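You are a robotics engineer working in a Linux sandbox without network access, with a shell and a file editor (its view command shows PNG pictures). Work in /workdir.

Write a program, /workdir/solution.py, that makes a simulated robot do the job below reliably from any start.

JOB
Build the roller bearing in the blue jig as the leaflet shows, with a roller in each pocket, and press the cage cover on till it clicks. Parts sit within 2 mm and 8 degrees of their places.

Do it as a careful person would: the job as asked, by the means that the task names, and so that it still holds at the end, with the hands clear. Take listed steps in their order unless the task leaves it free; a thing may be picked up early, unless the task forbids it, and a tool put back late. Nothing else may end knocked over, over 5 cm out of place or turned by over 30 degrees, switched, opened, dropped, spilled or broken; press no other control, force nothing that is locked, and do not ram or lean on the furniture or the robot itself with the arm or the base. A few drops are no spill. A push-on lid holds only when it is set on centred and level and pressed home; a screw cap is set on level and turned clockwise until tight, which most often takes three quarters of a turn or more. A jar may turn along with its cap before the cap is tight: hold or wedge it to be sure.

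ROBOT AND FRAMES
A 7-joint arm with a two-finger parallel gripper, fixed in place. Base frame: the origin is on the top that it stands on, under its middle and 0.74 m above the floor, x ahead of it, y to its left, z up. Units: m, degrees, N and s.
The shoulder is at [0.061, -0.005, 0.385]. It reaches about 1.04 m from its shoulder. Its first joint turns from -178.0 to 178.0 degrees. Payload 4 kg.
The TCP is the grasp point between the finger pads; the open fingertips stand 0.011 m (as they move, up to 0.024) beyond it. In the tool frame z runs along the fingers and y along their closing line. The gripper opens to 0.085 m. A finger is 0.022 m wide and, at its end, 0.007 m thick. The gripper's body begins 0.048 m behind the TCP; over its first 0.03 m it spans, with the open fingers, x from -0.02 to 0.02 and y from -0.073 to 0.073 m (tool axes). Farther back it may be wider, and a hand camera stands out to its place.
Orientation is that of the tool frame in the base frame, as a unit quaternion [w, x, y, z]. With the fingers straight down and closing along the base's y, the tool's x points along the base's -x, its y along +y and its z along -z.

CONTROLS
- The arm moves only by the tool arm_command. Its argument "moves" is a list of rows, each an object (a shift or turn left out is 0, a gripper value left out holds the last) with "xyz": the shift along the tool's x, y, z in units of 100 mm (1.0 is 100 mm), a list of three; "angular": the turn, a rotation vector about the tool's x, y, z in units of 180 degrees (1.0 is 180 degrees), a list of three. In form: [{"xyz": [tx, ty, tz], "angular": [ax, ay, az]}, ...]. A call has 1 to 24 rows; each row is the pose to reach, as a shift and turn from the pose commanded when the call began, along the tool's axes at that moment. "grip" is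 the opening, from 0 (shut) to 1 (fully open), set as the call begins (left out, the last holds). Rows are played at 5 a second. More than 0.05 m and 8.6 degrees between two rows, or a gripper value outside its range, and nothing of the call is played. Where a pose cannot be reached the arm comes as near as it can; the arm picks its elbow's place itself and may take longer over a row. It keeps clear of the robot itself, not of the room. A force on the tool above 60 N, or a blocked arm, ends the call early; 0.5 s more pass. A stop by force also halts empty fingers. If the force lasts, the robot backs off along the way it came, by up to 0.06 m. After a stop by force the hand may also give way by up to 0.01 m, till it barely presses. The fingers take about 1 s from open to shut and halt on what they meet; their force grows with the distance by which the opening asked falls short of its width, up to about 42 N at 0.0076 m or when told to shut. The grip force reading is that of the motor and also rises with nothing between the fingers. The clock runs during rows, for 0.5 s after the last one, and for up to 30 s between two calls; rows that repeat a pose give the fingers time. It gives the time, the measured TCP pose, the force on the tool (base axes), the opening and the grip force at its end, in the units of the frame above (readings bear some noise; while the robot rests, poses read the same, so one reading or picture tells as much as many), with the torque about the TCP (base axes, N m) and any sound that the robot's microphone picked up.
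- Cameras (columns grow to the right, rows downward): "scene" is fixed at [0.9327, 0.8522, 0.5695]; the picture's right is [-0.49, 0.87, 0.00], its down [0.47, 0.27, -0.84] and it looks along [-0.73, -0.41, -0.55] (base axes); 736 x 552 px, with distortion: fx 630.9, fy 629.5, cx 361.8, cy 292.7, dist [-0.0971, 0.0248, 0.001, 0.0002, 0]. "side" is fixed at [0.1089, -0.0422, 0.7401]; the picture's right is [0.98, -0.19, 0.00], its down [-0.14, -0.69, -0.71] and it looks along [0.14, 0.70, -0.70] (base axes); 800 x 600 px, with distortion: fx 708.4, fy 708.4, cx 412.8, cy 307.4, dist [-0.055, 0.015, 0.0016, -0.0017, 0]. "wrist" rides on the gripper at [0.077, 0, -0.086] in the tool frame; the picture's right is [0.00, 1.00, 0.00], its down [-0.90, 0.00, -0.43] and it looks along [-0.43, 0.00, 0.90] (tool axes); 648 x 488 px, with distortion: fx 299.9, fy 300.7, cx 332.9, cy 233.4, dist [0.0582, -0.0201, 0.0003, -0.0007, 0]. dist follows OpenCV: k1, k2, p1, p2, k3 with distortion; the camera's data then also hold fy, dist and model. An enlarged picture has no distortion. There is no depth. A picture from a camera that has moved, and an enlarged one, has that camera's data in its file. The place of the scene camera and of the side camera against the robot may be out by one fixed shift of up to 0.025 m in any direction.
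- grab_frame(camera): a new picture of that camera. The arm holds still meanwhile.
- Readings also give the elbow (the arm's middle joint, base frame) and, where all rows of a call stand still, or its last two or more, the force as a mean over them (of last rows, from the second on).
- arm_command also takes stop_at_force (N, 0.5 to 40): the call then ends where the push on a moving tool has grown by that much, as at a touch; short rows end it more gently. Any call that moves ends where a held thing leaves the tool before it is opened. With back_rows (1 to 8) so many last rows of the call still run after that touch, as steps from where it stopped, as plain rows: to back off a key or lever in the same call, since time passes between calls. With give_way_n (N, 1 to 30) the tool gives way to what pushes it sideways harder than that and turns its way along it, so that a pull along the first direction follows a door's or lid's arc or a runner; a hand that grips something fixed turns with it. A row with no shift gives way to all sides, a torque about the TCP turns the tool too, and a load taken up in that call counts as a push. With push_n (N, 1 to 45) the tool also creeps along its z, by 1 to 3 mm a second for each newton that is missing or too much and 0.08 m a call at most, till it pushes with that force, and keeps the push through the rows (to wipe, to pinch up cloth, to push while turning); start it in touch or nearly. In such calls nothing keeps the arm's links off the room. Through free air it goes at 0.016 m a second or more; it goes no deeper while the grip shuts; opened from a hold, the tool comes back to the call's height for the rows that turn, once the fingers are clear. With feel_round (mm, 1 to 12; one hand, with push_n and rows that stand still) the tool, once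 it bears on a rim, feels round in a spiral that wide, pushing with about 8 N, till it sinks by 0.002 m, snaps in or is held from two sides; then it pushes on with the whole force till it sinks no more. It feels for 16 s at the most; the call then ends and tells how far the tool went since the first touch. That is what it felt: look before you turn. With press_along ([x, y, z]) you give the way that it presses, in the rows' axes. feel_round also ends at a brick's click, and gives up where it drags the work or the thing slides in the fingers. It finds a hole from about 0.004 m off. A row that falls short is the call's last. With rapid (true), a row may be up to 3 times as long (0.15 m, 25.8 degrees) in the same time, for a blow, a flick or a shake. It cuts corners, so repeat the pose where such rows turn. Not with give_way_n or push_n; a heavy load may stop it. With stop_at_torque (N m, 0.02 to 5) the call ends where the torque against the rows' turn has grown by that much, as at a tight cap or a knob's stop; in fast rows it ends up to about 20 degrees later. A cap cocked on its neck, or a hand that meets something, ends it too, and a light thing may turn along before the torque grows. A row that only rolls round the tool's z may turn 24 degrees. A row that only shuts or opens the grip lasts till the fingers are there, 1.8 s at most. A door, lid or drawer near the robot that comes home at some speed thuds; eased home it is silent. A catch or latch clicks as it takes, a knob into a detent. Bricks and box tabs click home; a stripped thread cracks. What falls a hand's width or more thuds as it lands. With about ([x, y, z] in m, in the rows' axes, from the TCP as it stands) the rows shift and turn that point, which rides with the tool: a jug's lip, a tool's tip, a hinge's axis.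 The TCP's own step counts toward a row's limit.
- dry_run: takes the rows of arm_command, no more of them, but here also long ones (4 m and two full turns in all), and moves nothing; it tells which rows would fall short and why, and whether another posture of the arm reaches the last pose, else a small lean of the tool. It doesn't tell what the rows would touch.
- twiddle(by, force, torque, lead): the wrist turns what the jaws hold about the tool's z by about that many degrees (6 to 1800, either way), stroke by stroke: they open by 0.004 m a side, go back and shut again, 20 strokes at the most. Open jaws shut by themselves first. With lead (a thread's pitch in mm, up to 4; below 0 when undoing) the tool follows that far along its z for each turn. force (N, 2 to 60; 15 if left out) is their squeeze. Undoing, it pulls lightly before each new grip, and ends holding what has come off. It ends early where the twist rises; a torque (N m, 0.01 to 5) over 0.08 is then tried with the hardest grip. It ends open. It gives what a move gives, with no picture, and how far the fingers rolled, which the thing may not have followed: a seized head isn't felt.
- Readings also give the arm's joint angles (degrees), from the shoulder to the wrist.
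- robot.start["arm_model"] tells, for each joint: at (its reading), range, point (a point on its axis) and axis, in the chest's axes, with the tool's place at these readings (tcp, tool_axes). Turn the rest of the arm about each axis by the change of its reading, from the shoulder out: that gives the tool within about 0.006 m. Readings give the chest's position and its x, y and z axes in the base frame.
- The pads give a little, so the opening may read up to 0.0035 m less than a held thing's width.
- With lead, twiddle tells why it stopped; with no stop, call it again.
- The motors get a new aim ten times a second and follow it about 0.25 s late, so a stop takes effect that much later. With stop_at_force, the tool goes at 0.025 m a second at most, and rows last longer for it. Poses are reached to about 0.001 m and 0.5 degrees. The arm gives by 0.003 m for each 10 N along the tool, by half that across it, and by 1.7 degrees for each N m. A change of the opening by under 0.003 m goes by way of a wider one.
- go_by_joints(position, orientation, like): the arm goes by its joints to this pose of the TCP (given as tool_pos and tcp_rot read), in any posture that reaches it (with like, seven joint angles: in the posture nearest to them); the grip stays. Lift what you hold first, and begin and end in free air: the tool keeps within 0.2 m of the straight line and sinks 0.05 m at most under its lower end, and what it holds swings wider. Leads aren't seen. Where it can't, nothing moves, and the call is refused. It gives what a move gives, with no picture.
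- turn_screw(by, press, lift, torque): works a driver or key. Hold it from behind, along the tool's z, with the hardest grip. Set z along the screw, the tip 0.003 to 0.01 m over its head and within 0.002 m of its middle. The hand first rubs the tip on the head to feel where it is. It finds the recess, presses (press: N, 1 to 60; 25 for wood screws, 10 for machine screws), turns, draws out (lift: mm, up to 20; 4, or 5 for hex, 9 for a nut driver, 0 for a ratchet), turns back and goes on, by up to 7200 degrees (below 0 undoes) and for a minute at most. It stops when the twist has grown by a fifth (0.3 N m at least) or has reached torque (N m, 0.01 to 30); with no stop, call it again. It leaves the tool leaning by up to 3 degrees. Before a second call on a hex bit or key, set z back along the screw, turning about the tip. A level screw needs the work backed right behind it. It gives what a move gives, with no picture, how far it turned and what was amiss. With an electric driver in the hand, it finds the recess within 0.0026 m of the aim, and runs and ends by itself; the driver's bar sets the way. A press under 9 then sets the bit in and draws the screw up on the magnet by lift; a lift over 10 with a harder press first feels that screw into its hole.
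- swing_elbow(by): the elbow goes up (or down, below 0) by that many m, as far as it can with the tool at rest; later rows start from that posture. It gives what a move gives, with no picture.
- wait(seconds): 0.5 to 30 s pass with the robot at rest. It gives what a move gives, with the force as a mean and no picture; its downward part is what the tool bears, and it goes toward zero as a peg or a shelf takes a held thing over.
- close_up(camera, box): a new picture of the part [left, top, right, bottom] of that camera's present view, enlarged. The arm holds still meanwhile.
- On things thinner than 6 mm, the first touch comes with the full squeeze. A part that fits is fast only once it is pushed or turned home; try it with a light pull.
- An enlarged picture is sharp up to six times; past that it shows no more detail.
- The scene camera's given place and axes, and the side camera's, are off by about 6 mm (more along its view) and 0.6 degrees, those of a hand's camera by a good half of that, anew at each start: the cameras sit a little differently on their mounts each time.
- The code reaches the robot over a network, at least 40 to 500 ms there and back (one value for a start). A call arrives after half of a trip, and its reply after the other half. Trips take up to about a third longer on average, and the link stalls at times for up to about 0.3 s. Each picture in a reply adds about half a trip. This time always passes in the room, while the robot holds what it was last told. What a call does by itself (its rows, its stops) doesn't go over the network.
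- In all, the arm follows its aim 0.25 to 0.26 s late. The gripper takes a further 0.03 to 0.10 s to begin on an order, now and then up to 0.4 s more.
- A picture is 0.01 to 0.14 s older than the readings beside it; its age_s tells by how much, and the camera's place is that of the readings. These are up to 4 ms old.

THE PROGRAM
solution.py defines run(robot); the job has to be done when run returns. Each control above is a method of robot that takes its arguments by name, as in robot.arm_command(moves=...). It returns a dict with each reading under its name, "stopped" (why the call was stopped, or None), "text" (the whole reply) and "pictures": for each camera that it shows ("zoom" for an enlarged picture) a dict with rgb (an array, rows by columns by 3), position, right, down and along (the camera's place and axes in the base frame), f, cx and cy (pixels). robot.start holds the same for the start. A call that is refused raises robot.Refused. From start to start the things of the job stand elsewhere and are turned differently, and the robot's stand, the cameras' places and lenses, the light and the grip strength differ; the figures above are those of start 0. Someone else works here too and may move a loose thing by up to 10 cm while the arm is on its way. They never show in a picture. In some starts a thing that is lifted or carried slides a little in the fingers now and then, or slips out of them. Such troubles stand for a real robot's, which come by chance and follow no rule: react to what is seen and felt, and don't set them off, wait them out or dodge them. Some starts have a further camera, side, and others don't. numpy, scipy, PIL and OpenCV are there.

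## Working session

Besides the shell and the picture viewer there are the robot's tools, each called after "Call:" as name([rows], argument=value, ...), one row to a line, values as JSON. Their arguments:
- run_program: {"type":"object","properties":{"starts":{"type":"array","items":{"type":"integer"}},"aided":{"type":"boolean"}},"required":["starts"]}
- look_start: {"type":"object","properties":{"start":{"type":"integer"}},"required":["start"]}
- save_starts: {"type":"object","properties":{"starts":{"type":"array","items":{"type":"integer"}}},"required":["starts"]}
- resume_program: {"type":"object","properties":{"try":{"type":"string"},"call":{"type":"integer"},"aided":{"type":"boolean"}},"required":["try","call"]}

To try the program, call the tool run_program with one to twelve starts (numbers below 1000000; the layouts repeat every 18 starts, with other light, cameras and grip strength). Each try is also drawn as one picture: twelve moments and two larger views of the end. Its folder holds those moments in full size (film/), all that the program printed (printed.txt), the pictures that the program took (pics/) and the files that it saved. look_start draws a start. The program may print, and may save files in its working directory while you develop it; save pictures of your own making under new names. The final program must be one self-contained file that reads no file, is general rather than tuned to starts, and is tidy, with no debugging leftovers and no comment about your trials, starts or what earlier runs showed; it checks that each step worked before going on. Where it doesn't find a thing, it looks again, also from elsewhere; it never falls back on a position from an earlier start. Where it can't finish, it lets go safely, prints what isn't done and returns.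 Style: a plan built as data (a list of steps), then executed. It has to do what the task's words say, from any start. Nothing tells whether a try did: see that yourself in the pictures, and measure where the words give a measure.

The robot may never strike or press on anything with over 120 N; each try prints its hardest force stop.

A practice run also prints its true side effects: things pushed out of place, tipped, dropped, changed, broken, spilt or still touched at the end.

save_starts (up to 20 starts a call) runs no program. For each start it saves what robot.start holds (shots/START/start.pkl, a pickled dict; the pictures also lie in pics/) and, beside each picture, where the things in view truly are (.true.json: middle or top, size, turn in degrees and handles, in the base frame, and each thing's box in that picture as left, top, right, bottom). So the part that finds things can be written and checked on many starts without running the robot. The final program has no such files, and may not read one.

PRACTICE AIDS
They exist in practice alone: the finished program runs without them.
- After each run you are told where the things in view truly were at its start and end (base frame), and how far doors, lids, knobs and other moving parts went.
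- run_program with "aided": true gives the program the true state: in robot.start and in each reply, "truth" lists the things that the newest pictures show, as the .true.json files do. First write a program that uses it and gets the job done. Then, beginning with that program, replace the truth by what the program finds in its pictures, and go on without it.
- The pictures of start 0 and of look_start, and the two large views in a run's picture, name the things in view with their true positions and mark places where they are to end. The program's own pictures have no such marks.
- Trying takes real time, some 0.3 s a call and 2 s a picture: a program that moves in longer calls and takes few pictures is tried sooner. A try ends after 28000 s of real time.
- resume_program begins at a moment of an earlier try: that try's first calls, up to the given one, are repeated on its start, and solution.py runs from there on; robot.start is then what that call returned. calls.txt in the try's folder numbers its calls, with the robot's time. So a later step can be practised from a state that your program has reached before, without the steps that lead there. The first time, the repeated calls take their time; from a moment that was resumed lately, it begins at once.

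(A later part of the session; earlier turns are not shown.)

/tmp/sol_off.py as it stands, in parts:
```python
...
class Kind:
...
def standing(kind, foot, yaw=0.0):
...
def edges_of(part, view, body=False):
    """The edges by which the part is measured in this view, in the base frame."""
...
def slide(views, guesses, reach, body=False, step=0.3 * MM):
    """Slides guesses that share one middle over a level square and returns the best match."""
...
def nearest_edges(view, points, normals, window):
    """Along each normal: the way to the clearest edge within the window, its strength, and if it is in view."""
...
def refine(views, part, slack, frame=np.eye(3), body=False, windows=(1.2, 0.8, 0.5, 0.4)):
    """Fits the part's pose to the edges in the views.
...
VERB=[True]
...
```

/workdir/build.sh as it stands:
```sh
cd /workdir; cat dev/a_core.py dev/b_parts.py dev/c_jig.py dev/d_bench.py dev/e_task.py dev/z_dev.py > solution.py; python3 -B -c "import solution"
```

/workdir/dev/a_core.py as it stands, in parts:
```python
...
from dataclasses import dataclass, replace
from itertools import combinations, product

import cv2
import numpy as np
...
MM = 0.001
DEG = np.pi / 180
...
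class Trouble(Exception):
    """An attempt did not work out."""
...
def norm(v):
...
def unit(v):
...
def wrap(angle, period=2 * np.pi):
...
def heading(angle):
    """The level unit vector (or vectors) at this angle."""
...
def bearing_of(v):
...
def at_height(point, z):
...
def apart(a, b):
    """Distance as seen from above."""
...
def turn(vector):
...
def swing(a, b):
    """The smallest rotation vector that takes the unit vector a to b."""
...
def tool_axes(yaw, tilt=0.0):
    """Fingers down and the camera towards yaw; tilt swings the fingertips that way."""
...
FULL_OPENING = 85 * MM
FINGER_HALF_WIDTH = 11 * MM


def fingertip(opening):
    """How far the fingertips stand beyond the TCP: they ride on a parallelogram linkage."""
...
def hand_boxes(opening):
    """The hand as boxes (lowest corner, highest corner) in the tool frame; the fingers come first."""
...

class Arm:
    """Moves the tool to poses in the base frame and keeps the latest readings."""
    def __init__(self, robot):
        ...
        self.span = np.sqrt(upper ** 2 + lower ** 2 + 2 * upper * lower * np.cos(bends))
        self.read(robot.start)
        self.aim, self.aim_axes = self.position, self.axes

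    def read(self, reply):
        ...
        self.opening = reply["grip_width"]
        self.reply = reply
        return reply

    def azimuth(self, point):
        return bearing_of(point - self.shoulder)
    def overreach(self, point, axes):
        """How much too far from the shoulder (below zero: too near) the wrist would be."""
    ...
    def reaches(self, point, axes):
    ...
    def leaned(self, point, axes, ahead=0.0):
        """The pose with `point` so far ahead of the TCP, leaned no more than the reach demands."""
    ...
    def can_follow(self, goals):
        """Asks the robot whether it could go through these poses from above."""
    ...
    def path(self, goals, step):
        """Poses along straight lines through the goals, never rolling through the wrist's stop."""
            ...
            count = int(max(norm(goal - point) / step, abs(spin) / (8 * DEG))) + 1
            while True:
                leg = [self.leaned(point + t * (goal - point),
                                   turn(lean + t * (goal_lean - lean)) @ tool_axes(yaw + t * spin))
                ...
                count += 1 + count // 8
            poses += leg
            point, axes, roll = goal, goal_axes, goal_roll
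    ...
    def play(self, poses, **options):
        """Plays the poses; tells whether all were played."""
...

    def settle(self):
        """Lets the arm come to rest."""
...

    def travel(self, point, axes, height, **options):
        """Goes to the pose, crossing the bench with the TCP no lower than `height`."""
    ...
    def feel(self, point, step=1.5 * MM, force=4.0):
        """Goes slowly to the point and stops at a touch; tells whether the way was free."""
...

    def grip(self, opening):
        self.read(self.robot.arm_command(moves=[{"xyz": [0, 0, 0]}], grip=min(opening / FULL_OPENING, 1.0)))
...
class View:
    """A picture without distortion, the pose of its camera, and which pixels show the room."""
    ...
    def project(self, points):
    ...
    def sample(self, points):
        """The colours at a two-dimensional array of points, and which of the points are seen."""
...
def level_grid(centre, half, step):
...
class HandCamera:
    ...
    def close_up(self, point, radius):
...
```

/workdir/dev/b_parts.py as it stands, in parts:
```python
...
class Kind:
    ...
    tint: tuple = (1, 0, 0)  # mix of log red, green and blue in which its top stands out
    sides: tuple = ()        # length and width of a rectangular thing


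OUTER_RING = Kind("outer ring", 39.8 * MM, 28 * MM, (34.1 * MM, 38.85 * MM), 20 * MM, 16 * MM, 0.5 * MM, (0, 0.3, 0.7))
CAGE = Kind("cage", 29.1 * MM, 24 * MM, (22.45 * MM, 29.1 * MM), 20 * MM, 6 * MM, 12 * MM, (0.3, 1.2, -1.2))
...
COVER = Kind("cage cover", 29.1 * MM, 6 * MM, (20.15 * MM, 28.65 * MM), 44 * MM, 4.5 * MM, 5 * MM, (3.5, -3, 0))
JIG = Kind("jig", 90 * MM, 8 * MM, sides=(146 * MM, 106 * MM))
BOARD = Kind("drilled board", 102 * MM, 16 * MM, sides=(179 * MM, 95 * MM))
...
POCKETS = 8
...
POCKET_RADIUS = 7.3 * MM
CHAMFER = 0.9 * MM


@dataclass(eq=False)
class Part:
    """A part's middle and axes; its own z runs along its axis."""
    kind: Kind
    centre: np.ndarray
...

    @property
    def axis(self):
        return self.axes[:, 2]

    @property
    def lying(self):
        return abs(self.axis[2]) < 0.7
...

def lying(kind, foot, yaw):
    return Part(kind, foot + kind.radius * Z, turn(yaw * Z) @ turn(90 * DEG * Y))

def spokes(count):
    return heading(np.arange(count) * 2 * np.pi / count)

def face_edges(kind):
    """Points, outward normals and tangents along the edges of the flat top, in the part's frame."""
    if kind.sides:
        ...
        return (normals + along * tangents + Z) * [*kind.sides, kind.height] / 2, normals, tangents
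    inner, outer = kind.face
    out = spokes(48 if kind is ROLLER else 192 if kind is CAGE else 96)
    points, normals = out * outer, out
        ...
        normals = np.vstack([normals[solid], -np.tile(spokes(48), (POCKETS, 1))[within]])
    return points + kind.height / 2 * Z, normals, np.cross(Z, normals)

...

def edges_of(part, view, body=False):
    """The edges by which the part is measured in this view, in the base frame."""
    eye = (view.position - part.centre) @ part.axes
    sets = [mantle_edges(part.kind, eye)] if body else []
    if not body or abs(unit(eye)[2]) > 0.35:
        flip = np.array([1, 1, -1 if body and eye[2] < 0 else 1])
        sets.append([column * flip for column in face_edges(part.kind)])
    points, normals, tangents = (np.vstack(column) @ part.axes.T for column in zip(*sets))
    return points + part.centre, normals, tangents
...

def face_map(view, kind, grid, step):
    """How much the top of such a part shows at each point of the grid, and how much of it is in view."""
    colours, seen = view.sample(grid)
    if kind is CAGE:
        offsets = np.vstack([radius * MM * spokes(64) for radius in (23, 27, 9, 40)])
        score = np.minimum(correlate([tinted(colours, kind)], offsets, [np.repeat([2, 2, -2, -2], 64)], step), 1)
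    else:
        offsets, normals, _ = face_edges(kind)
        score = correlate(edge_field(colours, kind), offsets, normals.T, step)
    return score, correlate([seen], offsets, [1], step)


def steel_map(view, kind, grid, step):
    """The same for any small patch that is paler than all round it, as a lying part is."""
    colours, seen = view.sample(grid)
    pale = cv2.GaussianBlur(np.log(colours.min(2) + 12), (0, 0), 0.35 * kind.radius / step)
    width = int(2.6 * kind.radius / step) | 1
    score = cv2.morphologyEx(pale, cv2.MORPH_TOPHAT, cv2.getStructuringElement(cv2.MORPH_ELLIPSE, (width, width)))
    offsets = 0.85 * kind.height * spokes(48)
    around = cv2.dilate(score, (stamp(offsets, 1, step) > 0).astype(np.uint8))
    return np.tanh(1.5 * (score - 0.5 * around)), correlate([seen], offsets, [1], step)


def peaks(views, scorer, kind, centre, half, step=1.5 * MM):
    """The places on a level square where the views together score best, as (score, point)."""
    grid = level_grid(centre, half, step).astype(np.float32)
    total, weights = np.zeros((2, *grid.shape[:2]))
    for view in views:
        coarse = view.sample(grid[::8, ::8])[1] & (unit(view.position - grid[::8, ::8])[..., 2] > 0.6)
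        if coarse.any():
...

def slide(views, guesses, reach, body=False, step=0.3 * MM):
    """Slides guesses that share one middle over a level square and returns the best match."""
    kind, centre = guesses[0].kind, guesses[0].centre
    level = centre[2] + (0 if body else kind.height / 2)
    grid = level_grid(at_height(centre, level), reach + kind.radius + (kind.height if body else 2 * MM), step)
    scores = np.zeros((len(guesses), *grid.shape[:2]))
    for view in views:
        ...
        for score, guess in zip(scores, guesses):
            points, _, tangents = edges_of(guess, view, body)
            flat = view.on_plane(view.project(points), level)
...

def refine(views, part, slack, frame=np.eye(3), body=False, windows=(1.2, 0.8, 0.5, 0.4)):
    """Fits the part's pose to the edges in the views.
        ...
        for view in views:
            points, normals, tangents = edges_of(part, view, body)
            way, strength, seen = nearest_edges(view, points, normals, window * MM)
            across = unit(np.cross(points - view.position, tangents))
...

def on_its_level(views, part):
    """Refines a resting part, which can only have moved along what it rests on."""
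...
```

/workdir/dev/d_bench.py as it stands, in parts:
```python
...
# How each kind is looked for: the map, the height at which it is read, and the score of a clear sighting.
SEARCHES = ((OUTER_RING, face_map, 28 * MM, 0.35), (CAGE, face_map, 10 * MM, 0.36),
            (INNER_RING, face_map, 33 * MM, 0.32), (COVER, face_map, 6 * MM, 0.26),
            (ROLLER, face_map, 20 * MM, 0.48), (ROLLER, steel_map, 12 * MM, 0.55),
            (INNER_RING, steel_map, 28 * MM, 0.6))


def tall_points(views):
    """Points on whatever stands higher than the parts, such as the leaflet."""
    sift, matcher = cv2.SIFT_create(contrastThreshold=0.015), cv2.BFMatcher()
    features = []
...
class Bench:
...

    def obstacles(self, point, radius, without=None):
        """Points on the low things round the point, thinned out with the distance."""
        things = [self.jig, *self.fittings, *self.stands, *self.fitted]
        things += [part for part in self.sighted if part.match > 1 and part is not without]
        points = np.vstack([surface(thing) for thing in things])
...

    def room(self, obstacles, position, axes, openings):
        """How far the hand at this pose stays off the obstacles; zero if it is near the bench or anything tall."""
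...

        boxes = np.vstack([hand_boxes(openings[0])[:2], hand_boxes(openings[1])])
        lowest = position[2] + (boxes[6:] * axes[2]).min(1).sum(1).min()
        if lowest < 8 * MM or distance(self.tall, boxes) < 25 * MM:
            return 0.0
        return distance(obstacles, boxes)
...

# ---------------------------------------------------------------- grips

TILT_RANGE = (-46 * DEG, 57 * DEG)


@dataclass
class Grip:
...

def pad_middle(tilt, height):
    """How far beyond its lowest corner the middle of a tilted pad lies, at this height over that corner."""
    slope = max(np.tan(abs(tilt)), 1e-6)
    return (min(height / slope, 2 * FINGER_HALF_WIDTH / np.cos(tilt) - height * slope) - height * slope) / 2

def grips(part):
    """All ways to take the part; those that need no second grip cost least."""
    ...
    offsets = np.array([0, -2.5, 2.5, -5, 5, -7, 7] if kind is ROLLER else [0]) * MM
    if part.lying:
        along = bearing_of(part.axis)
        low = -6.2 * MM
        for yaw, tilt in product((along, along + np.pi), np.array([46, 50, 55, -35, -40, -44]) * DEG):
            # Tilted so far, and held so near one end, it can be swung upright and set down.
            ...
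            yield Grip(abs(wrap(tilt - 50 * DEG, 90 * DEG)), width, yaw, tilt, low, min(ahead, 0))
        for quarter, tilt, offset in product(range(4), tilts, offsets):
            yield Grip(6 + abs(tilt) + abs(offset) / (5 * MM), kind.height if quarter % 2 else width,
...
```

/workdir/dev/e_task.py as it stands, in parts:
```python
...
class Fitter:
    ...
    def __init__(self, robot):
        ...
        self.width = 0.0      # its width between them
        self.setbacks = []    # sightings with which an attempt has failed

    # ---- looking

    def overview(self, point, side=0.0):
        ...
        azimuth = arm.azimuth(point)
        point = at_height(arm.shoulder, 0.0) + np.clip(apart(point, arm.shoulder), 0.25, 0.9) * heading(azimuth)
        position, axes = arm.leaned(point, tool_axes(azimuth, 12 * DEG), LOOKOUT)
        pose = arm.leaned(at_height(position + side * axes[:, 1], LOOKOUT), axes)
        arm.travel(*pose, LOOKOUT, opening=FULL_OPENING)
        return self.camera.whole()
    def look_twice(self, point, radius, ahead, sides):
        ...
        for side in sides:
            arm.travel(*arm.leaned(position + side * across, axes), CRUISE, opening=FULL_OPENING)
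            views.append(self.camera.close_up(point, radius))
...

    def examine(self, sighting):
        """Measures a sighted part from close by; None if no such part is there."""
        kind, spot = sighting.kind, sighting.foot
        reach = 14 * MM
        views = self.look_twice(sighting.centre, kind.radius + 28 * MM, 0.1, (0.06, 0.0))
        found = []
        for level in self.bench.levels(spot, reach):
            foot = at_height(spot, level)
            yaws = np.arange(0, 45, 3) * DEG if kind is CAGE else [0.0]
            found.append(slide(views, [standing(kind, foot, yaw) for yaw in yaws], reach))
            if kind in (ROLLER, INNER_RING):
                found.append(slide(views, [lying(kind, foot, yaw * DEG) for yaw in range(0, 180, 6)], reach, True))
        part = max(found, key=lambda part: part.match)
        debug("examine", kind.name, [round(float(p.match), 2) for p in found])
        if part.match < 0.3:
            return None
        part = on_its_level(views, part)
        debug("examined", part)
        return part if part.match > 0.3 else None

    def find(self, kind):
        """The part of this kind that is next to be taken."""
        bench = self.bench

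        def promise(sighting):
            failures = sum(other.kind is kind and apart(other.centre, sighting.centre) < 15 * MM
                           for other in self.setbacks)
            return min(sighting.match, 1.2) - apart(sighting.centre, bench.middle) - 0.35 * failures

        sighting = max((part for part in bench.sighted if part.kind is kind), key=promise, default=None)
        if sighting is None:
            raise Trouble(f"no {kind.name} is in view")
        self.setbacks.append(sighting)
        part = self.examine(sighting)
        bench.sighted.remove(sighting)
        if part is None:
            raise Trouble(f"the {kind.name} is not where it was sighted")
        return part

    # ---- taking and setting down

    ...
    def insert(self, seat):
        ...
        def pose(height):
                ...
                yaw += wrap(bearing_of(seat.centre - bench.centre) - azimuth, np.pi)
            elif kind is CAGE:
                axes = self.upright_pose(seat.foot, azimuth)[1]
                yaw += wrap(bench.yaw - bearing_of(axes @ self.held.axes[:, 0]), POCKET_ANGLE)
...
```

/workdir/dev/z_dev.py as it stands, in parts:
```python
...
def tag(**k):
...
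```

```bash
cd /workdir; cat > /tmp/t2.py <<'E'
import pickle,numpy as np,glob
from scipy.spatial.transform import Rotation as Ro
np.set_printoptions(suppress=True,precision=2,linewidth=200)
def pose(r):
    w,x,y,z=r['tcp_rot']; return np.array(r['tool_pos'])*1000,Ro.from_quat([x,y,z,w]).as_matrix()
S=[];W=[]
for f in sorted(glob.glob('runs/008*/log.pkl')):
    L=[l for l in pickle.load(open(f,'rb')) if 'tool_pos' in l[2]]
    seq=[]; p,R=pose(L[0][2])
    for i,(n,k,r) in enumerate(L[1:],1):
        if n=='wait': W.append(np.linalg.norm(pose(r)[0]-pose(L[i-1][2])[0])); continue
        j=i
        while j+1<len(L) and L[j+1][0]=='wait': j+=1
        q,Q=pose(L[j][2]); m=k['moves'][-1]; sh=np.array(m['xyz'])*100; an=np.array(m.get('angular',[0,0,0]))*np.pi
        res=q-p-R@sh; ra=np.degrees(Ro.from_matrix(Q@(R@Ro.from_rotvec(an).as_matrix()).T).as_rotvec())
        seq.append(dict(res=res,ra=ra,d=np.linalg.norm(sh),a=np.degrees(np.linalg.norm(an)),ok=not r['stopped'] and 'push_n' not in k and np.linalg.norm(r['force'][:2])<2,feel='stop_at_force' in k,grip='grip' in k,sh=R@sh))
        p,R=q,Q
    S.append(seq)
print('wait',np.percentile(W,[25,50,75,90,99]))
A=[s for q in S for s in q if s['ok']]
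for lo,hi in ((0,.01),(.01,8),(8,15),(15,22),(22,35),(35,60),(60,150),(150,900)):
    B=[s for s in A if lo<=s['d']<hi]
    if B: print(lo,hi,len(B),1.48*np.median(np.abs([s['res'] for s in B]),0),1.48*np.median(np.abs([s['ra'] for s in B]),0))
for lag in (1,2,3):
    P=[(a['res'][:2],b['res'][:2]) for q in S for q in [[s for s in q if s['d']>0.01]] for a,b in zip(q,q[lag:]) if a['ok'] and b['ok'] and a['d']<60 and b['d']<60]
    P=np.clip(np.array(P),-2.5,2.5); print(lag,len(P),np.corrcoef(P[:,0].ravel(),P[:,1].ravel())[0,1])
B=[s for s in A if 8<s['d']<35 and np.hypot(*s['sh'][:2])<2.5]
print('lateral gain',np.polyfit(np.ravel([s['sh'][:2] for s in B]),np.ravel([s['res'][:2] for s in B]),1))
E
python3 /tmp/t2.py
```

```text
wait [0.17 0.33 0.52 0.75 1.87]
0 0.01 282 [0.15 0.15 0.22] [0. 0. 0.]
0.01 8 7 [0.31 0.35 0.64] [0.43 0.22 0.11]
8 15 186 [0.54 0.7  0.67] [0.06 0.06 0.05]
15 22 195 [0.72 0.64 0.75] [0. 0. 0.]
22 35 309 [0.68 0.84 0.74] [0.04 0.05 0.04]
35 60 590 [0.74 0.76 0.74] [0.05 0.05 0.04]
60 150 547 [0.91 0.89 0.94] [0.08 0.08 0.09]
150 900 445 [1.22 1.34 1.39] [0.18 0.18 0.18]
1 814 -0.2764713152947538
2 801 -0.020041419977837274
3 634 -0.03916032242712918
lateral gain [0.31 0.03]
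```

```bash
cd /workdir; cat > /tmp/t3.py <<'E'
import sys; sys.path.insert(0,'dev')
from off import *
L=load('007_start9'); V=[mk(L[58]),mk(L[59])]
for face in ((19.1,29.1),(19.6,28.6),(20,28.2),(19.6,29.1),(20,28.6)):
    k=Kind('x',29.1*MM,24*MM,tuple(np.array(face)*MM))
    p=slide(V,[standing(k,np.array([.405,-.047,0]))],.014); q=refine(V[1:],p,(2,2,.5,1,1,0))
    pts,n,t=edges_of(q,V[1]); w,s,_=nearest_edges(V[1],pts,n,.0008)
    print(face,p.match,q.match,q.centre/MM,np.median(w[:96])/MM,np.median(w[96:])/MM)
E
python3 /tmp/t3.py
```

```text
(19.1, 29.1) 0.739357054233551 0.546875 [405.17 -46.87  11.55] -0.30781358565233785 -0.039090778641859614
(19.6, 28.6) 0.8034757971763611 0.5260417 [404.27 -46.92  11.13] -0.03470589278048904 -0.448237237431629
(20, 28.2) 0.8048682808876038 0.703125 [404.74 -46.85  12.37] 0.03916801265275146 0.16982119678222968
(19.6, 29.1) 0.7170687913894653 0.5075569 [404.42 -46.3   10.88] -0.11578034013032397 -0.06659320661147304
(20, 28.6) 0.8006020486354828 0.9895833 [404.17 -46.82  10.87] -0.06342545613072394 -0.03511272135451303
```

```bash
cd /workdir; python3 - <<'E'
def sub(s,a,b):
    assert s.count(a)==1,(s.count(a),a); return s.replace(a,b)
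def between(s,a,b,new):
    i=s.index(a); j=s.index(b,i) if b else len(s); return s[:i]+new+s[j:]
p='dev/a_core.py'; s=open(p).read()
s=sub(s,'''        self.read(robot.start)
''','''        self.sounds = []
        self.read(robot.start)
''')
s=sub(s,'''        self.reply = reply
''','''        self.reply = reply
        if "heard" in reply:
            self.sounds.append(str(reply["heard"]))
''')
s=between(s,'''            while True:
                leg''','''            poses += leg''','''            for count in range(count, 150, 2):
                leg = [self.leaned(point + t * (goal - point),
                                   turn(lean + t * (goal_lean - lean)) @ tool_axes(yaw + t * spin))
                       for t in np.arange(1, count) / count] + [(goal, goal_axes)]
                turns = Rotation.from_matrix([axes] + [a for _, a in leg])
                if (turns[1:] * turns[:-1].inv()).magnitude().max() < 8.4 * DEG:
                    break
            else:
                raise Trouble("the pose is out of reach")
''')
s=between(s,'''    def settle(self):''','''    def travel(''','''    def settle(self, gain):
        """Lets the arm come to rest. The commanded pose is not reported, so the readings correct its estimate."""
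        for _ in range(6):
            before = self.position
            self.read(self.robot.wait(seconds=0.5))
            if norm(self.position - before) < MM:
                break
        slant = Rotation.from_matrix(self.axes @ self.aim_axes.T).as_rotvec()
        self.aim = self.aim + gain * (self.position - self.aim)
        self.aim_axes = turn(gain * slant) @ self.aim_axes

    def move(self, *goals, step=45 * MM, opening=None, exact=True):
        """Goes through free air."""
        options = {} if opening is None else {"grip": min(opening / FULL_OPENING, 1.0)}
        way = norm(goals[-1][0] - self.aim)
        if not self.play(self.path(goals, step), **options):
            raise Trouble(self.reply["stopped"].split(";")[0])
        self.settle(np.clip(0.2 + 4 * way, 0.3, 0.85))
        if norm(self.position - goals[-1][0]) > 8 * MM:
            debug("SHORT", self.position, goals[-1][0])
            self.aim, self.aim_axes = self.position, self.axes
            if exact:
                raise Trouble("the arm fell short of its pose")

''')
s=sub(s,'''    def grip(self, opening):''','''    def push_down(self, force, **options):
        """Bears down with this force where the hand is."""
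        self.play([(self.aim, self.aim_axes)] * 8, push_n=force, **options)

    def back_off(self, way):
        """Draws the hand back along its fingers."""
        self.move(self.leaned(self.aim - way * self.aim_axes[:, 2], self.aim_axes), step=10 * MM, exact=False)

    def grip(self, opening):''')
open(p,'w').write(s)

p='dev/b_parts.py'; s=open(p).read()
s=sub(s,'''    sides: tuple = () ''','''    back: tuple = ()         # the radii of its flat underside, if it has a wrong way up
    sides: tuple = () ''')
s=between(s,'OUTER_RING = Kind','JIG = Kind','''OUTER_RING = Kind("outer ring", 39.8 * MM, 28 * MM, face=(34.1 * MM, 38.85 * MM), back=(30.4 * MM, 38.85 * MM),
                  seat=20 * MM, bite=16 * MM, sink=0.5 * MM, tint=(0, 0.3, 0.7))
CAGE = Kind("cage", 29.1 * MM, 24 * MM, face=(22.45 * MM, 29.1 * MM), back=(20.1 * MM, 28.6 * MM),
            seat=20 * MM, bite=7 * MM, sink=13 * MM, tint=(0.3, 1.2, -1.2))
ROLLER = Kind("roller", 7 * MM, 20 * MM, face=(0, 6.08 * MM),
              seat=24 * MM, bite=8 * MM, sink=15 * MM, tint=(0.2, 0.3, 0.5))
INNER_RING = Kind("inner ring", 18.6 * MM, 33 * MM, face=(13.4 * MM, 16.85 * MM),
                  seat=20 * MM, bite=9 * MM, sink=8 * MM, tint=(0, 0.3, 0.7))
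COVER = Kind("cage cover", 29.1 * MM, 6 * MM, face=(20.15 * MM, 28.65 * MM),
             seat=44 * MM, bite=5 * MM, sink=5 * MM, tint=(3.5, -3, 0))
''')
s=sub(s,'''    @property
    def foot(self):''','''    @property
    def inverted(self):
        return bool(self.kind.back) and self.axis[2] <= -0.7

    @property
    def foot(self):''')
s=between(s,'def lying(kind','def spokes','''def tipped(kind, ground, yaw, tilt, spin=0.0):
    """A part whose middle is over the ground point, with its top tipped towards yaw."""
    part = Part(kind, ground, turn(yaw * Z) @ turn(tilt * Y) @ turn(spin * Z))
    return replace(part, centre=ground + part.half_height * Z)


''')
s=sub(s,'''def face_edges(kind):
    """Points, outward normals and tangents along the edges of the flat top, in the part's frame."""''','''def face_edges(kind, back=False):
    """Points, outward normals and tangents along the edges of the flat top or underside, in the part's frame."""''')
s=sub(s,'''    inner, outer = kind.face
''','''    inner, outer = kind.back if back and kind.back else kind.face
''')
s=sub(s,'''    if kind is CAGE:
        pockets''','''    if kind is CAGE and not back:
        pockets''')
s=sub(s,"return points + kind.height / 2 * Z, normals,","return points + kind.height / (-2 if back else 2) * Z, normals,")
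s=between(s,"        flip = np.array","    points, normals, tangents = (np.vstack","        sets.append(face_edges(part.kind, eye[2] < 0))\n")
s=sub(s,"def edges_of(part, view, body=False):","def edges_of(part, view):")
s=sub(s,'''    sets = [mantle_edges(part.kind, eye)] if body else []
    if not body or''','''    sets = [mantle_edges(part.kind, eye)] if part.lying else []
    if not part.lying or''')
s=sub(s,"def slide(views, guesses, reach, body=False, step=0.3 * MM):","def slide(views, guesses, reach, step=0.3 * MM):")
s=sub(s,'''    kind, centre = guesses[0].kind, guesses[0].centre
    level = centre[2] + (0 if body else kind.height / 2)
    grid = level_grid(at_height(centre, level), reach + kind.radius + (kind.height if body else 2 * MM), step)''','''    kind, centre = guesses[0].kind, guesses[0].centre
    level = centre[2] + abs(guesses[0].axis[2]) * kind.height / 2
    margin = 2 * MM + norm(guesses[0].axis[:2]) * kind.height
    grid = level_grid(at_height(centre, level), reach + kind.radius + margin, step)''')
s=sub(s,"edges_of(guess, view, body)","edges_of(guess, view)")
s=sub(s,"frame=np.eye(3), body=False, windows","frame=np.eye(3), windows")
s=sub(s,"edges_of(part, view, body)\n            way","edges_of(part, view)\n            way")
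s=between(s,'def face_map','def peaks','''def face_map(view, kind, grid, step):
    """How much the top of such a part shows at each point of the grid, and how much of it is in view."""
    colours, seen = view.sample(grid)
    offsets, normals, _ = face_edges(kind)
    return correlate(edge_field(colours, kind), offsets, normals.T, step), correlate([seen], offsets, [1], step)


def ring_map(view, kind, grid, step):
    """The same for a ring of the part's tint and size."""
    colours, seen = view.sample(grid)
    offsets = np.vstack([share * kind.radius * spokes(64) for share in (0.79, 0.93, 0.3, 1.37)])
    score = correlate([tinted(colours, kind)], offsets, [np.repeat([2, 2, -2, -2], 64)], step)
    return np.minimum(score, 1), correlate([seen], offsets, [1], step)


def patch_map(view, kind, grid, step):
    """The same for any small patch that stands out from all round it, as a lying part does."""
    colours, seen = view.sample(grid)
    size = np.hypot(kind.radius, kind.height / 2)
    shade = tinted(colours, kind) if kind is CAGE else np.log(colours.min(2) + 12)
    shade = cv2.GaussianBlur(shade, (0, 0), 0.2 * size / step)
    width = int(1.5 * size / step) | 1
    score = cv2.morphologyEx(shade, cv2.MORPH_TOPHAT, cv2.getStructuringElement(cv2.MORPH_ELLIPSE, (width, width)))
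    offsets = 1.4 * size * spokes(48)
    around = cv2.dilate(score, (stamp(offsets, 1, step) > 0).astype(np.uint8))
    return np.tanh(1.5 * (score - 0.5 * around)), correlate([seen], offsets, [1], step)


''')
s=between(s,'def on_its_level',None,'''def measure(views, part, slack=RESTING, windows=(1.5, 0.8, 0.5, 0.4)):
    """Refines the pose in all views together; the match allows for each view being a little off."""
    part = refine(views, part, slack, windows=windows)
    return replace(part, match=np.mean([refine([view], part, [0.3] * 6, windows=(0.6, 0.4)).match for view in views]))


def postures(kind, ground, tilt):
    """Guesses at a part that is tipped by so many degrees, in every direction."""
    yaws = range(0, 360, 6 if tilt == 90 else 30 if tilt < 15 else 15) if tilt % 180 else [0]
    spins = range(0, 45, 9 if tilt else 3) if kind is CAGE and tilt < 90 else [0]
    return [tipped(kind, ground, yaw * DEG, tilt * DEG, spin * DEG) for yaw, spin in product(yaws, spins)]


def recognise(views, kind, grounds, reach):
    """The best match for such a part near one of the ground points: upright, overturned or leaning."""
    def best(parts, count=1):
        return sorted(parts, key=lambda part: -part.match)[:count]

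    def search(tilts, step):
        return best([slide(views, postures(kind, *case), reach, step) for case in product(grounds, tilts)], 5)

    found = []
    for tilts in ([0, 180] if kind.back else [0], [] if kind is COVER else [90]):
        found = best(found + [measure(views, part) for part in search(tilts, 0.3 * MM)])
        debug("level", tilts, found[0])
        if found[0].match > 0.75:
            return found[0]
    tilts = [6, 12, 18, 25, 32, 40] + ([174, 168, 162, 155] if kind.back else [] if kind is COVER else [55, 70, 82])
    leaning = best(measure(views, part, FREE, (2.5, 1.5, 0.8, 0.5, 0.4)) for part in search(tilts, 0.7 * MM))[0]
    debug("leaning", leaning)
    return leaning if leaning.match > found[0].match + 0.2 else found[0]
''')
s=sub(s,"CHAMFER = 0.9 * MM\n",'''CHAMFER = 0.9 * MM
# How far a pose may be off along (mm) and about (degrees) three axes.
RESTING = (2, 2, 0.2, 0, 0, 5)
GRIPPED = (0.4, 0.4, 1.5, 2, 2, 2)
FREE = (3, 3, 3, 6, 6, 6)
RECOGNISED = 0.45    # the least match of a part that is really there
''')
open(p,'w').write(s)

p='dev/d_bench.py'; s=open(p).read()
s=between(s,'SEARCHES = ','\n\ndef tall_points','''SEARCHES = ((OUTER_RING, face_map, 28 * MM, 0.35),
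            (CAGE, ring_map, 10 * MM, 0.36), (CAGE, patch_map, 25 * MM, 0.6),
            (ROLLER, face_map, 20 * MM, 0.48), (ROLLER, patch_map, 12 * MM, 0.55),
            (INNER_RING, face_map, 33 * MM, 0.32), (INNER_RING, patch_map, 28 * MM, 0.6),
            (COVER, face_map, 6 * MM, 0.26))
''')
s=sub(s,'''    def obstacles(self, point, radius, without=None):''','''    def obstacles(self, point, radius):''')
s=sub(s," and part is not without]","]")
s=between(s,'''    if part.lying:
        along''',None,'''    steep = np.array([46, 50, 55, -35, -40, -44]) * DEG
    if part.lying:
        along = bearing_of(part.axis)
        low = -min(kind.radius - 0.8 * MM, 13 * MM)
        for yaw, tilt in product((along, along + np.pi), steep):
            if not kind.back or tool_axes(yaw, tilt)[:, 2] @ part.axis < 0:
                # Tilted so far, and held so near one end, it can be swung upright and set down.
                ahead = kind.height / 2 - MM - 2 * FINGER_HALF_WIDTH * np.cos(tilt)
                yield Grip(abs(wrap(tilt - 50 * DEG, 90 * DEG)), width, yaw, tilt, low, min(ahead, 0))
        for quarter, tilt, offset in product(range(0, 4, 1 if kind is ROLLER else 2), tilts, offsets):
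            yield Grip(6 + abs(tilt) + abs(offset) / (5 * MM), kind.height if quarter % 2 else width,
                       along + quarter * 90 * DEG, tilt, low, offset - pad_middle(tilt, -low))
        return
    yaws = np.arange(0, 2 * np.pi, POCKET_ANGLE if kind is CAGE and not part.inverted else 7.5 * DEG)
    for yaw, tilt, offset in product(yaws + bearing_of(part.axes[:, 0]), [*tilts, *steep], offsets):
        askew = abs(part.axis @ heading(yaw + 90 * DEG))
        bite = min(kind.bite + 16 * MM * abs(np.sin(tilt)), kind.height - MM) + askew * kind.radius
        cost = 3 * (tilt != 0) + 3 * abs(tilt) + abs(offset) / (5 * MM) + 25 * askew
        if part.inverted:
            # It is turned over in two swings, by way of lying on its side.
            cost = abs(wrap(tilt - 50 * DEG, 90 * DEG)) + 25 * askew if tilt in steep else cost + 6
        for extra, depth in ((0, bite), (3, 0.55 * bite))[:1 if kind is COVER else 2]:
            yield Grip(cost + extra, width, yaw, tilt, kind.height / 2 - depth, offset - pad_middle(tilt, 0.7 * depth))
''')
s=sub(s,"TILT_RANGE = (-46 * DEG, 57 * DEG)\n\n\n","")
open(p,'w').write(s)

p='dev/e_task.py'; s=open(p).read()
s=between(s,"        self.setbacks = []","\n    # ---- looking",'''        self.source = None    # the tool pose at which it was taken
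        self.offered = None   # the step whose part has been brought over the jig
        self.setbacks = []    # sightings, once for each time that they have been followed in vain
''')
s=sub(s,"0.25, 0.9) * heading","0.3, 0.9) * heading")
s=sub(s,"arm.travel(*pose, LOOKOUT, opening=FULL_OPENING)","arm.travel(*pose, LOOKOUT, opening=FULL_OPENING, exact=False)")
s=sub(s,"axes), CRUISE, opening=FULL_OPENING)","axes), CRUISE, opening=FULL_OPENING, exact=False)")
s=between(s,"    def examine(self",None,'''    def examine(self, sighting):
        """Measures a sighted part from close by; None if no such part is there."""
        kind, reach = sighting.kind, 15 * MM
        views = self.look_twice(sighting.centre, kind.radius + 2 * reach, 0.1, (0.06, 0.0))
        grounds = [at_height(sighting.centre, level) for level in self.bench.levels(sighting.centre, reach)]
        part = recognise(views, kind, grounds, reach)
        tag(kind='examine', sighting=(kind.name, grounds))
        debug("examined", part)
        return part if part.match > RECOGNISED else None

    def find(self, kind):
        """The part of this kind that is next to be taken."""
        bench = self.bench

        def promise(sighting):
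            failures = sum(other.kind is kind and apart(other.centre, sighting.centre) < 15 * MM
                           for other in self.setbacks)
            return min(sighting.match, 1.2) - apart(sighting.centre, bench.middle) - 0.15 * failures

        for sighting in sorted((part for part in bench.sighted if part.kind is kind), key=promise)[:-3:-1]:
            self.setbacks.append(sighting)
            part = self.examine(sighting)
            if part:
                bench.sighted = [other for other in bench.sighted
                                 if other is not sighting and part.beside(other.centre) > 0]
                return part
            self.setbacks += [sighting] * 3
        raise Trouble(f"no {kind.name} was found")

    # ---- taking and setting down

    def choose(self, choices, obstacles):
        """Of (cost, poses, width, result) choices, the result that is cheapest, within reach and clear."""
        arm, best, lowest = self.arm, None, np.inf
        choices = [(cost + 0.3 * abs(arm.roll(*poses[0])), poses, *rest) for cost, poses, *rest in choices
                   if arm.overreach(*poses[0]) == 0]
        for cost, poses, width, result in sorted(choices, key=lambda choice: choice[0]):
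            if cost >= lowest:
                break
            way = [(position - back * axes[:, 2], axes)
                   for position, axes in poses for back in (STANDOFF, 0.3 * STANDOFF, 0.0)]
            if not all(arm.reaches(*pose) for pose in way):
                continue
            room = min(self.bench.room(obstacles, *pose, width) for pose in way)
            cost += 2.5 * max(4 - room / MM, 0)
            if room > MM and cost < lowest and arm.can_follow(way[:3]):
                best, lowest = result, cost
        debug("chosen", lowest, best)
        return best

    def take(self, part):
        """Grips the part and lifts it."""
        arm, kind = self.arm, part.kind
        choices = [(grip.cost, [grip.pose(part)], grip.width, grip) for grip in grips(part)]
        grip = self.choose(choices, self.bench.obstacles(part.centre, kind.radius))
        if grip is None:
            raise Trouble(f"the hand cannot get at the {kind.name}")
        position, axes = grip.pose(part)
        arm.travel(position - STANDOFF * axes[:, 2], axes, CRUISE, opening=grip.width + GAP)
        part = measure([self.camera.close_up(part.centre, kind.radius + 15 * MM)], part)
        debug("last look", part)
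        if part.match < 0.7 * RECOGNISED:
            raise Trouble(f"the {kind.name} is no longer where it was")
        position, _ = self.source = grip.pose(part)
        arm.feel(position, step=3 * MM)
        if norm(arm.position - position) > 3 * MM:
            raise Trouble(f"the fingers met something beside the {kind.name}")
        self.width = grip.width
        arm.grip(grip.width - SQUEEZE)
        self.held = part.relative_to(arm.position, arm.axes)
        debug("gripped", arm.opening / MM, arm.reply["grip_force"], (arm.position - position) / MM, self.held.centre / MM, arm.reply["force"])
        if not self.holding():
            raise Trouble(f"the fingers missed the {kind.name}")
        part = replace(part, centre=part.centre - self.held.centre[1] * arm.axes[:, 1])
        seen = measure([self.camera.close_up(part.centre, kind.radius + 12 * MM)], part)
        debug("in grip", seen)
        self.held = (seen if seen.match > RECOGNISED else part).relative_to(arm.position, arm.axes)
        tag(kind='hand', held=(kind.name, self.held.centre, self.held.axes))
        lifted = arm.aim + 6 * MM * Z
        arm.move(arm.leaned(lifted, axes), arm.leaned(lifted - 0.7 * STANDOFF * axes[:, 2], axes), step=10 * MM)

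    def holding(self):
        return self.held is not None and -4.5 * MM < self.arm.opening - self.width < 2 * MM

    def measure_held(self):
        """Measures the part anew in the fingers, where it may have slid down; tells whether it is made out."""
        arm, kind = self.arm, self.held.kind
        if not self.holding():
            raise Trouble(f"the {kind.name} has left the fingers")
        part = self.held.carried(arm.position, arm.axes)
        view = self.camera.close_up(part.centre, kind.radius + 14 * MM)
        tag(kind='hand', held=(kind.name, self.held.centre, self.held.axes))
        fits = []
        for drop, pivot in product(range(0, 10, 1), [0] if kind is ROLLER else [0, -6, 6]):
            guess = Part(kind, part.centre - drop * MM * Z, turn(pivot * DEG * arm.axes[:, 1]) @ part.axes)
            fit = refine([view], guess, GRIPPED)
            fits.append((fit.match - 0.02 * norm(fit.centre - part.centre) / MM, fit))
        fit = max(fits, key=lambda scored: scored[0])[1]
        debug("held", arm.opening / MM, self.held.centre / MM, (fit.centre - part.centre) / MM, fit)
        if fit.match > RECOGNISED:
            self.held = fit.relative_to(arm.position, arm.axes)
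        return fit.match > RECOGNISED

    def can_stand(self):
        """Whether the held part's underside can be turned to the bench."""
        along = self.held.axis[2]
        return (-along if self.held.kind.back else abs(along)) > np.cos(58 * DEG)

    def resting_pose(self, ground, yaw):
        """The tool pose at which the held part stands on this point or, if it cannot stand, lies there."""
        held = self.held
        if self.can_stand() or abs(held.axis[2]) > np.cos(32 * DEG):
            down, height = held.axis * np.sign(held.axis[2]), held.kind.height / 2
        else:
            down, height = unit(Z - held.axis * held.axis[2]), held.kind.radius
        axes = tool_axes(yaw) @ turn(swing(down, Z))
        return ground + height * Z - axes @ held.centre, axes

    def release(self):
        """Opens the fingers a little and draws them back."""
        self.arm.grip(max(self.width, self.arm.opening) + GAP)
        self.held = None
        self.arm.back_off(STANDOFF)

    def parking_choices(self):
        """Free spots for the held part from which the next grip can be made."""
        arm, kind = self.arm, self.held.kind
        for spot, room in zip(*self.bench.clearings()):
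            if room < kind.radius + 22 * MM or not 0.3 < apart(spot, arm.shoulder) < 0.66:
                continue
            cost = 2 * apart(spot, arm.aim) + 60 * max(kind.radius + 45 * MM - room, 0)
            for yaw in arm.azimuth(spot) + np.arange(-90, 91, 45) * DEG:
                pose = self.resting_pose(spot, yaw)
                part = self.held.carried(*pose)
                if not part.lying:
                    yield cost, [pose], self.width, (spot, yaw)
                for grip in righting_grips(part) if part.lying else ():
                    yield cost + 10 * grip.cost, [pose, grip.pose(part)], self.width, (spot, yaw)

    def park(self):
        """Sets the held part down where it can be gripped better; returns it as a sighting."""
        arm, bench, kind = self.arm, self.bench, self.held.kind
        choice = self.choose(self.parking_choices(), bench.obstacles(bench.centre, WORK_RADIUS))
        if choice is None:
            raise Trouble(f"there is no free spot for the {kind.name}")
        spot, yaw = choice
        arm.travel(*arm.leaned(*self.resting_pose(spot + 38 * MM * Z, yaw)), CRUISE)
        self.measure_held()
        arm.feel(self.resting_pose(spot + 3 * MM * Z, yaw)[0], step=3 * MM)
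        arm.feel(self.resting_pose(spot - 4 * MM * Z, yaw)[0], step=0.6 * MM, force=2.5)
        part = self.held.carried(arm.position, arm.axes)
        debug("parked", part, spot / MM)
        if part.centre[2] - part.half_height > 8 * MM:
            bench.sighted.append(replace(standing(kind, spot), match=2.0))
            raise Trouble(f"something is in the way under the {kind.name}")
        self.release()
        return part

    def put_back(self):
        """Sets the held part down where it was taken."""
        position, axes = self.source
        self.arm.travel(position - STANDOFF * axes[:, 2], axes, CRUISE)
        self.arm.feel(position)
        self.release()

    def fetch(self, kind):
        """Takes such a part, setting it down and gripping it anew until it is held by its top."""
        part = self.find(kind)
        for _ in range(5):
            self.take(part)
            if not part.lying and self.can_stand() and self.shortfall() < kind.sink:
                return
            part = self.examine(self.park())
            if part is None:
                raise Trouble(f"the {kind.name} is not where it was set down")
        raise Trouble(f"the {kind.name} cannot be gripped by its top")

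    # ---- fitting

    def shortfall(self):
        """How far over its seat the held part still is when the fingers are down on the rim."""
        kind = self.held.kind
        position, axes = self.resting_pose(kind.seat * Z, 0.0)
        rim = NEST.height if kind is OUTER_RING else OUTER_RING.seat + OUTER_RING.height
        return rim + 0.5 * MM - lowest_point(hand_boxes(self.width)[:2], position, axes)

    def insert(self, seat, mouth):
        """Lowers the held part into the mouth, brings it over its seat and lets go."""
        arm, bench, kind = self.arm, self.bench, seat.kind
        top = max(thing.centre[2] + thing.half_height for thing in bench.fittings + bench.fitted)

        def pose(yaw, place, height):
            if kind is CAGE:
                axes = self.resting_pose(place, yaw)[1]
                yaw += wrap(bench.yaw - bearing_of(axes @ self.held.axes[:, 0]), POCKET_ANGLE)
            return self.resting_pose(at_height(place, height), yaw)

        # A pocket forgives more along its radius, which is the way that the camera judges worse.
        yaws = bearing_of(seat.centre - bench.centre) + np.arange(0, 360, 180 if kind is ROLLER else 30) * DEG
        heights = kind.seat + max(self.shortfall(), 0.0) + 4 * MM, top + 15 * MM
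        choices = [(0.0, [pose(yaw, mouth, height) for height in heights], self.width, yaw) for yaw in yaws]
        yaw = self.choose(choices, bench.obstacles(mouth, kind.radius))
        if yaw is None:
            raise Trouble(f"the hand cannot bring the {kind.name} to its seat")
        arm.travel(*pose(yaw, mouth, top + 15 * MM), CRUISE)
        if not self.measure_held():
            raise Trouble(f"the {kind.name} is not made out in the fingers")
        arm.move(pose(yaw, mouth, top + 3 * MM), step=6 * MM)
        debug("over", (arm.position - pose(yaw, mouth, top + 3 * MM)[0]) / MM)
        depth = kind.seat + max(self.shortfall(), 0.0)
        entered = pose(yaw, mouth, depth + 2 * MM)[0]
        arm.feel(entered, force=5)
        debug("lowered", (arm.position - entered) / MM, arm.reply["force"], (depth - kind.seat) / MM)
        if arm.position[2] > entered[2] + 1.5 * MM and self.holding():
            arm.push_down(8, feel_round=3, press_along=(-arm.aim_axes[2]).tolist())
            debug("felt round", (arm.position - entered) / MM, arm.reply["force"])
        if arm.position[2] > entered[2] + 1.5 * MM:
            raise Trouble(f"the {kind.name} does not go in")
        # A roller that is in its pocket takes the cage along, back into line with the jig.
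        above = pose(yaw, seat.centre, depth + 1.5 * MM)[0]
        if apart(arm.position, above) > MM:
            arm.feel(above, step=MM, force=10)
        arm.feel(above - 2.5 * MM * Z, force=5)
        debug("down", (arm.position - above) / MM, arm.reply["force"])
        self.release()

    def inspect(self, seat):
        """Looks whether the part sits in its seat, and how the cage is turned."""
        bench, kind = self.bench, seat.kind
        views = self.look_twice(at_height(bench.centre, 45 * MM), 46 * MM, 65 * MM, (-0.05, 0.05))
        if kind in (CAGE, ROLLER):
            foot = at_height(bench.centre, CAGE.seat)
            guesses = [standing(CAGE, foot, bench.yaw + by * DEG) for by in range(-21, 22, 3)]
            cage = measure(views, slide(views, guesses, 3 * MM), FREE)
            debug("inspect", cage, (cage.centre - bench.centre) / MM)
            if cage.match > RECOGNISED:
                bench.cage = cage
        part = cage if kind is CAGE else measure(views, slide(views, [seat], 6 * MM), FREE)
        proud = part.centre[2] + part.half_height - kind.seat - kind.height
        debug("inspect", part, (part.centre - seat.centre) / MM, proud / MM)
        return part.match > RECOGNISED and -3 * MM < proud < (3.5 if kind is COVER else 2) * MM

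    def press(self, seat, force, **options):
        """Presses on a part's top with the fingertips; tells whether that is at its proper height."""
        arm, kind = self.arm, seat.kind
        opening = 2 * kind.face[0] + 1.5 * MM
        home = seat.foot + (kind.height + fingertip(opening)) * Z
        arm.travel(home + 25 * MM * Z, tool_axes(arm.azimuth(home)), CRUISE, opening=opening)
        arm.feel(home - 2 * MM * Z, step=MM)
        debug("touch", (arm.position[2] - home[2]) / MM, arm.sounds)
        if -1.5 * MM < arm.position[2] - home[2] < 10 * MM:
            arm.push_down(force, **options)
        proud = arm.position[2] - home[2]
        debug("pressed", force, proud / MM, arm.sounds)
        # The robot takes the parting of fingers and part for a slip and may end this move early.
        arm.play([(arm.aim + 12 * MM * Z, arm.aim_axes)])
        arm.back_off(STANDOFF)
        return abs(proud) < 1.2 * MM

    def fit(self, kind, pocket=0):
        """Brings one part into its seat."""
        bench = self.bench
        offset = PITCH_RADIUS * heading(pocket * POCKET_ANGLE) if kind is ROLLER else np.zeros(3)
        seat = standing(kind, bench.jig.place(offset + kind.seat * Z), bench.yaw)
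        if self.offered != (kind, pocket) or not self.inspect(seat):
            self.fetch(kind)
            self.offered = kind, pocket
            self.insert(seat, bench.cage.place(offset) if kind is ROLLER else seat.foot)
            if not self.inspect(seat):
                self.press(seat, 8, feel_round=2)
                if not self.inspect(seat):
                    raise Trouble(f"the {kind.name} does not sit in its place")
        bench.fitted.append(seat)

    def press_cover(self):
        """Presses harder and harder until the cover has clicked."""
        for force in (15, 30, 45):
            home = self.press(self.bench.fitted[-1], force)
            if home and any(word in sound for sound in self.arm.sounds for word in ("click", "snap")):
                return
        raise Trouble("the cover does not click")

    def let_go(self):
        """Frees the hand after an attempt that failed."""
        if self.held and not self.holding():
            self.release()
        elif self.arm.aim[2] < CRUISE - 10 * MM:
            self.arm.back_off(STANDOFF)
        if self.held:
            try:
                self.park()
            except Trouble:
                self.put_back() if self.holding() else self.release()

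    def start_afresh(self):
        self.let_go()
        if self.bench and self.bench.ground:
            self.survey()

    def withdraw(self):
        self.let_go()
        self.arm.move(self.arm.leaned(at_height(self.arm.aim, 0.25), self.arm.aim_axes), exact=False)


# ---------------------------------------------------------------- the plan

@dataclass(frozen=True)
class Step:
    name: str
    action: Callable
    arguments: tuple = ()
    attempts: int = 6


PLAN = [
    Step("find the jig", Fitter.find_jig, attempts=3),
    Step("find the parts", Fitter.survey, attempts=3),
    Step("set the outer ring in the jig", Fitter.fit, (OUTER_RING,)),
    Step("set the cage in the outer ring", Fitter.fit, (CAGE,)),
    *(Step(f"put a roller in pocket {pocket + 1}", Fitter.fit, (ROLLER, pocket)) for pocket in range(POCKETS)),
    Step("set the inner ring between the rollers", Fitter.fit, (INNER_RING,)),
    Step("lay the cover on the cage", Fitter.fit, (COVER,)),
    Step("press the cover on till it clicks", Fitter.press_cover, attempts=2),
    Step("take the hand clear", Fitter.withdraw, attempts=3),
]


def carry_out(step, fitter):
    """Tries a step until it has worked; tells whether it has."""
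    for attempt in range(step.attempts):
        try:
            debug("STEP", step.name, attempt)
            if attempt:
                fitter.start_afresh()
            step.action(fitter, *step.arguments)
            return True
        except (Trouble, fitter.robot.Refused) as trouble:
            debug("TROUBLE", trouble)
            print(f"{step.name}: {trouble}")
    return False


def run(robot):
    fitter = Fitter(robot)
    for index, step in enumerate(PLAN):
        if not carry_out(step, fitter):
            carry_out(PLAN[-1], fitter)
            print("Not done: " + "; ".join(rest.name for rest in PLAN[index:-1] or [step]))
            return
    print("The bearing is built.")
''')
open(p,'w').write(s)

p='dev/d_bench.py'; s=open(p).read()
s=sub(s,"def room(self, obstacles, position, axes, openings):","def room(self, obstacles, position, axes, width):")
s=between(s,"        boxes = np.vstack([hand_boxes(openings","            return 0.0",'''        boxes = np.vstack([hand_boxes(width)[:2], hand_boxes(min(width + GAP, FULL_OPENING))])
        if lowest_point(boxes[6:], position, axes) < 8 * MM or distance(self.tall, boxes) < 25 * MM:
''')
s=between(s,'''
    @property
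    def opening(self):''','''

def pad_middle''','')
s=between(s,"    steep = np.array","        for quarter, tilt","""    if part.lying:
        yield from righting_grips(part)
        along, low = bearing_of(part.axis), -min(kind.radius - 0.8 * MM, 13 * MM)
""")
s=s.replace("*steep]","*STEEP_TILTS]").replace("in steep else","in STEEP_TILTS else")
s=sub(s,"def grips(part):",'''def righting_grips(part):
    """Grips of a lying part, tilted so far and so near one end that it can be swung upright and set down."""
    kind, along = part.kind, bearing_of(part.axis)
    low = -min(kind.radius - 0.8 * MM, 13 * MM)
    for yaw, tilt in product((along, along + np.pi), STEEP_TILTS):
        if not kind.back or tool_axes(yaw, tilt)[:, 2] @ part.axis < 0:
            ahead = kind.height / 2 - 2 * MM - 2 * FINGER_HALF_WIDTH * np.cos(tilt)
            yield Grip(abs(wrap(tilt - 50 * DEG, 90 * DEG)), 2 * kind.radius, yaw, tilt, low, min(ahead, 0))


def grips(part):''')
s=sub(s,"------- grips\n\n","------- grips\n\nSTEEP_TILTS = np.array([46, 50, 54, -37, -40, -44]) * DEG\n\n\n")
open(p,'w').write(s)
p='dev/a_core.py'; s=open(p).read()
s=sub(s,"FINGER_HALF_WIDTH = 11 * MM\n","FINGER_HALF_WIDTH = 11 * MM\nGAP = 9 * MM    # how much wider than a part the fingers open\n")
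s=sub(s,"class Arm:",'''def lowest_point(boxes, position, axes):
    """The height of the boxes' lowest corner at this tool pose."""
    return position[2] + (boxes * axes[2]).min(1).sum(1).min()


class Arm:''')
s=sub(s,"from itertools import combinations, product\n","from itertools import combinations, product\nfrom typing import Callable\n")
open(p,'w').write(s)
E
cat > dev/x_flip.py.txt <<'E'

def run(robot):
    f = Fitter(robot); f.find_jig(); f.survey(); arm = f.arm
    def flip(p): return replace(p, axes=p.axes @ turn(np.pi * Y))
    def shots(p):
        for c in ('scene', 'side'):
            if c in robot.start['pictures']:
                v = View(robot.start['pictures'][c]); u = v.project(p)
                try: robot.close_up(camera=c, box=[int(u[0] - 60), int(u[1] - 45), int(u[0] + 60), int(u[1] + 45)]); tag(kind='shot')
                except robot.Refused: pass
    for kind in (CAGE, OUTER_RING):
        try:
            p = f.find(kind)
            f.take(flip(p) if kind is OUTER_RING else Fake(p)); f.held = flip(f.held) if kind is OUTER_RING else Part(kind, f.held.centre, f.held.axes)
        except Trouble as e:
            debug('TROUBLE', e)
E
rm dev/x_flip.py.txt
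cat > dev/exp1.txt <<'E'

def run(robot):
    global grips
    f = Fitter(robot); f.find_jig(); f.survey(); arm = f.arm
    normal, stand = grips, Fitter.can_stand
    def shots(p):
        for c in ('scene', 'side'):
            if c in robot.start['pictures']:
                v = View(robot.start['pictures'][c]); u = v.project(p)
                try: robot.close_up(camera=c, box=[int(u[0] - 60), int(u[1] - 45), int(u[0] + 60), int(u[1] + 45)]); tag(kind='shot')
                except robot.Refused: pass
    def steep(p):
        if p.lying: return righting_grips(replace(p, axes=p.axes @ turn(np.pi * Y)))
        return [replace(g, cost=abs(wrap(g.tilt - 50 * DEG, 90 * DEG)) + 100 * g.low) for g in normal(p) if g.tilt in STEEP_TILTS]
    mode = int(robot.start['tool_pos'][1] > 0)
    for kind in (CAGE, OUTER_RING, INNER_RING, COVER):
        try:
            p = f.find(kind); grips = steep
            f.take(p)
            if kind is COVER:
                for roll in (-120, -40, 40, 120):
                    arm.travel(*arm.leaned(at_height(f.bench.centre, 0.16), tool_axes(arm.azimuth(f.bench.centre) + roll * DEG, 0)), 0.16); shots(arm.position)
                f.put_back(); continue
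            Fitter.can_stand = lambda s: False
            s = f.park(); p = f.examine(s) or s
            if kind is OUTER_RING or (kind is CAGE and mode):
                f.take(p); Fitter.can_stand = lambda s: True
                s = f.park(); p = f.examine(s) or s
            f.bench.sighted.append(replace(p, match=2))
        except Trouble as e:
            debug('TROUBLE', e); f.let_go()
        finally:
            grips, Fitter.can_stand = normal, stand
    for step in PLAN[1:4] + PLAN[12:]:
        carry_out(replace(step, attempts=2), f)
E
cat dev/a_core.py dev/b_parts.py dev/c_jig.py dev/d_bench.py dev/e_task.py dev/exp1.txt dev/z_dev.py > solution.py; python3 -B -c "import solution"; python3 -m pyflakes solution.py 2>&1 | head
cat > /tmp/t3.py <<'E'
import sys,time; sys.path.insert(0,'dev')
from off import *
L=load('007_start9'); V=[mk(L[58]),mk(L[59])]; sol_off.VERB[0]=False
for k in (CAGE,COVER,OUTER_RING,ROLLER,INNER_RING):
    t=time.time(); p=recognise(V,k,[np.array([.405,-.047,0])],.015); print(k.name,p.centre/MM,p.axis,p.match,time.time()-t)
E
python3 /tmp/t3.py
```

```text
python3.13: No module named pyflakes
cage [404.52 -46.63  11.48] [ 0.  0. -1.] 1.0 0.5787012577056885
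cage cover [403.55 -46.78  18.58] [0.01 0.   1.  ] 0.6220387 1.0573923587799072
outer ring [395.95 -44.62  39.8 ] [0.06 1.   0.  ] 0.24950525 6.66937518119812
roller [390.03 -45.6    9.99] [0. 0. 1.] 0.2874547 1.7325959205627441
inner ring [410.58 -48.17  18.61] [-0.97  0.23  0.  ] 0.23026139 3.705050468444824
```

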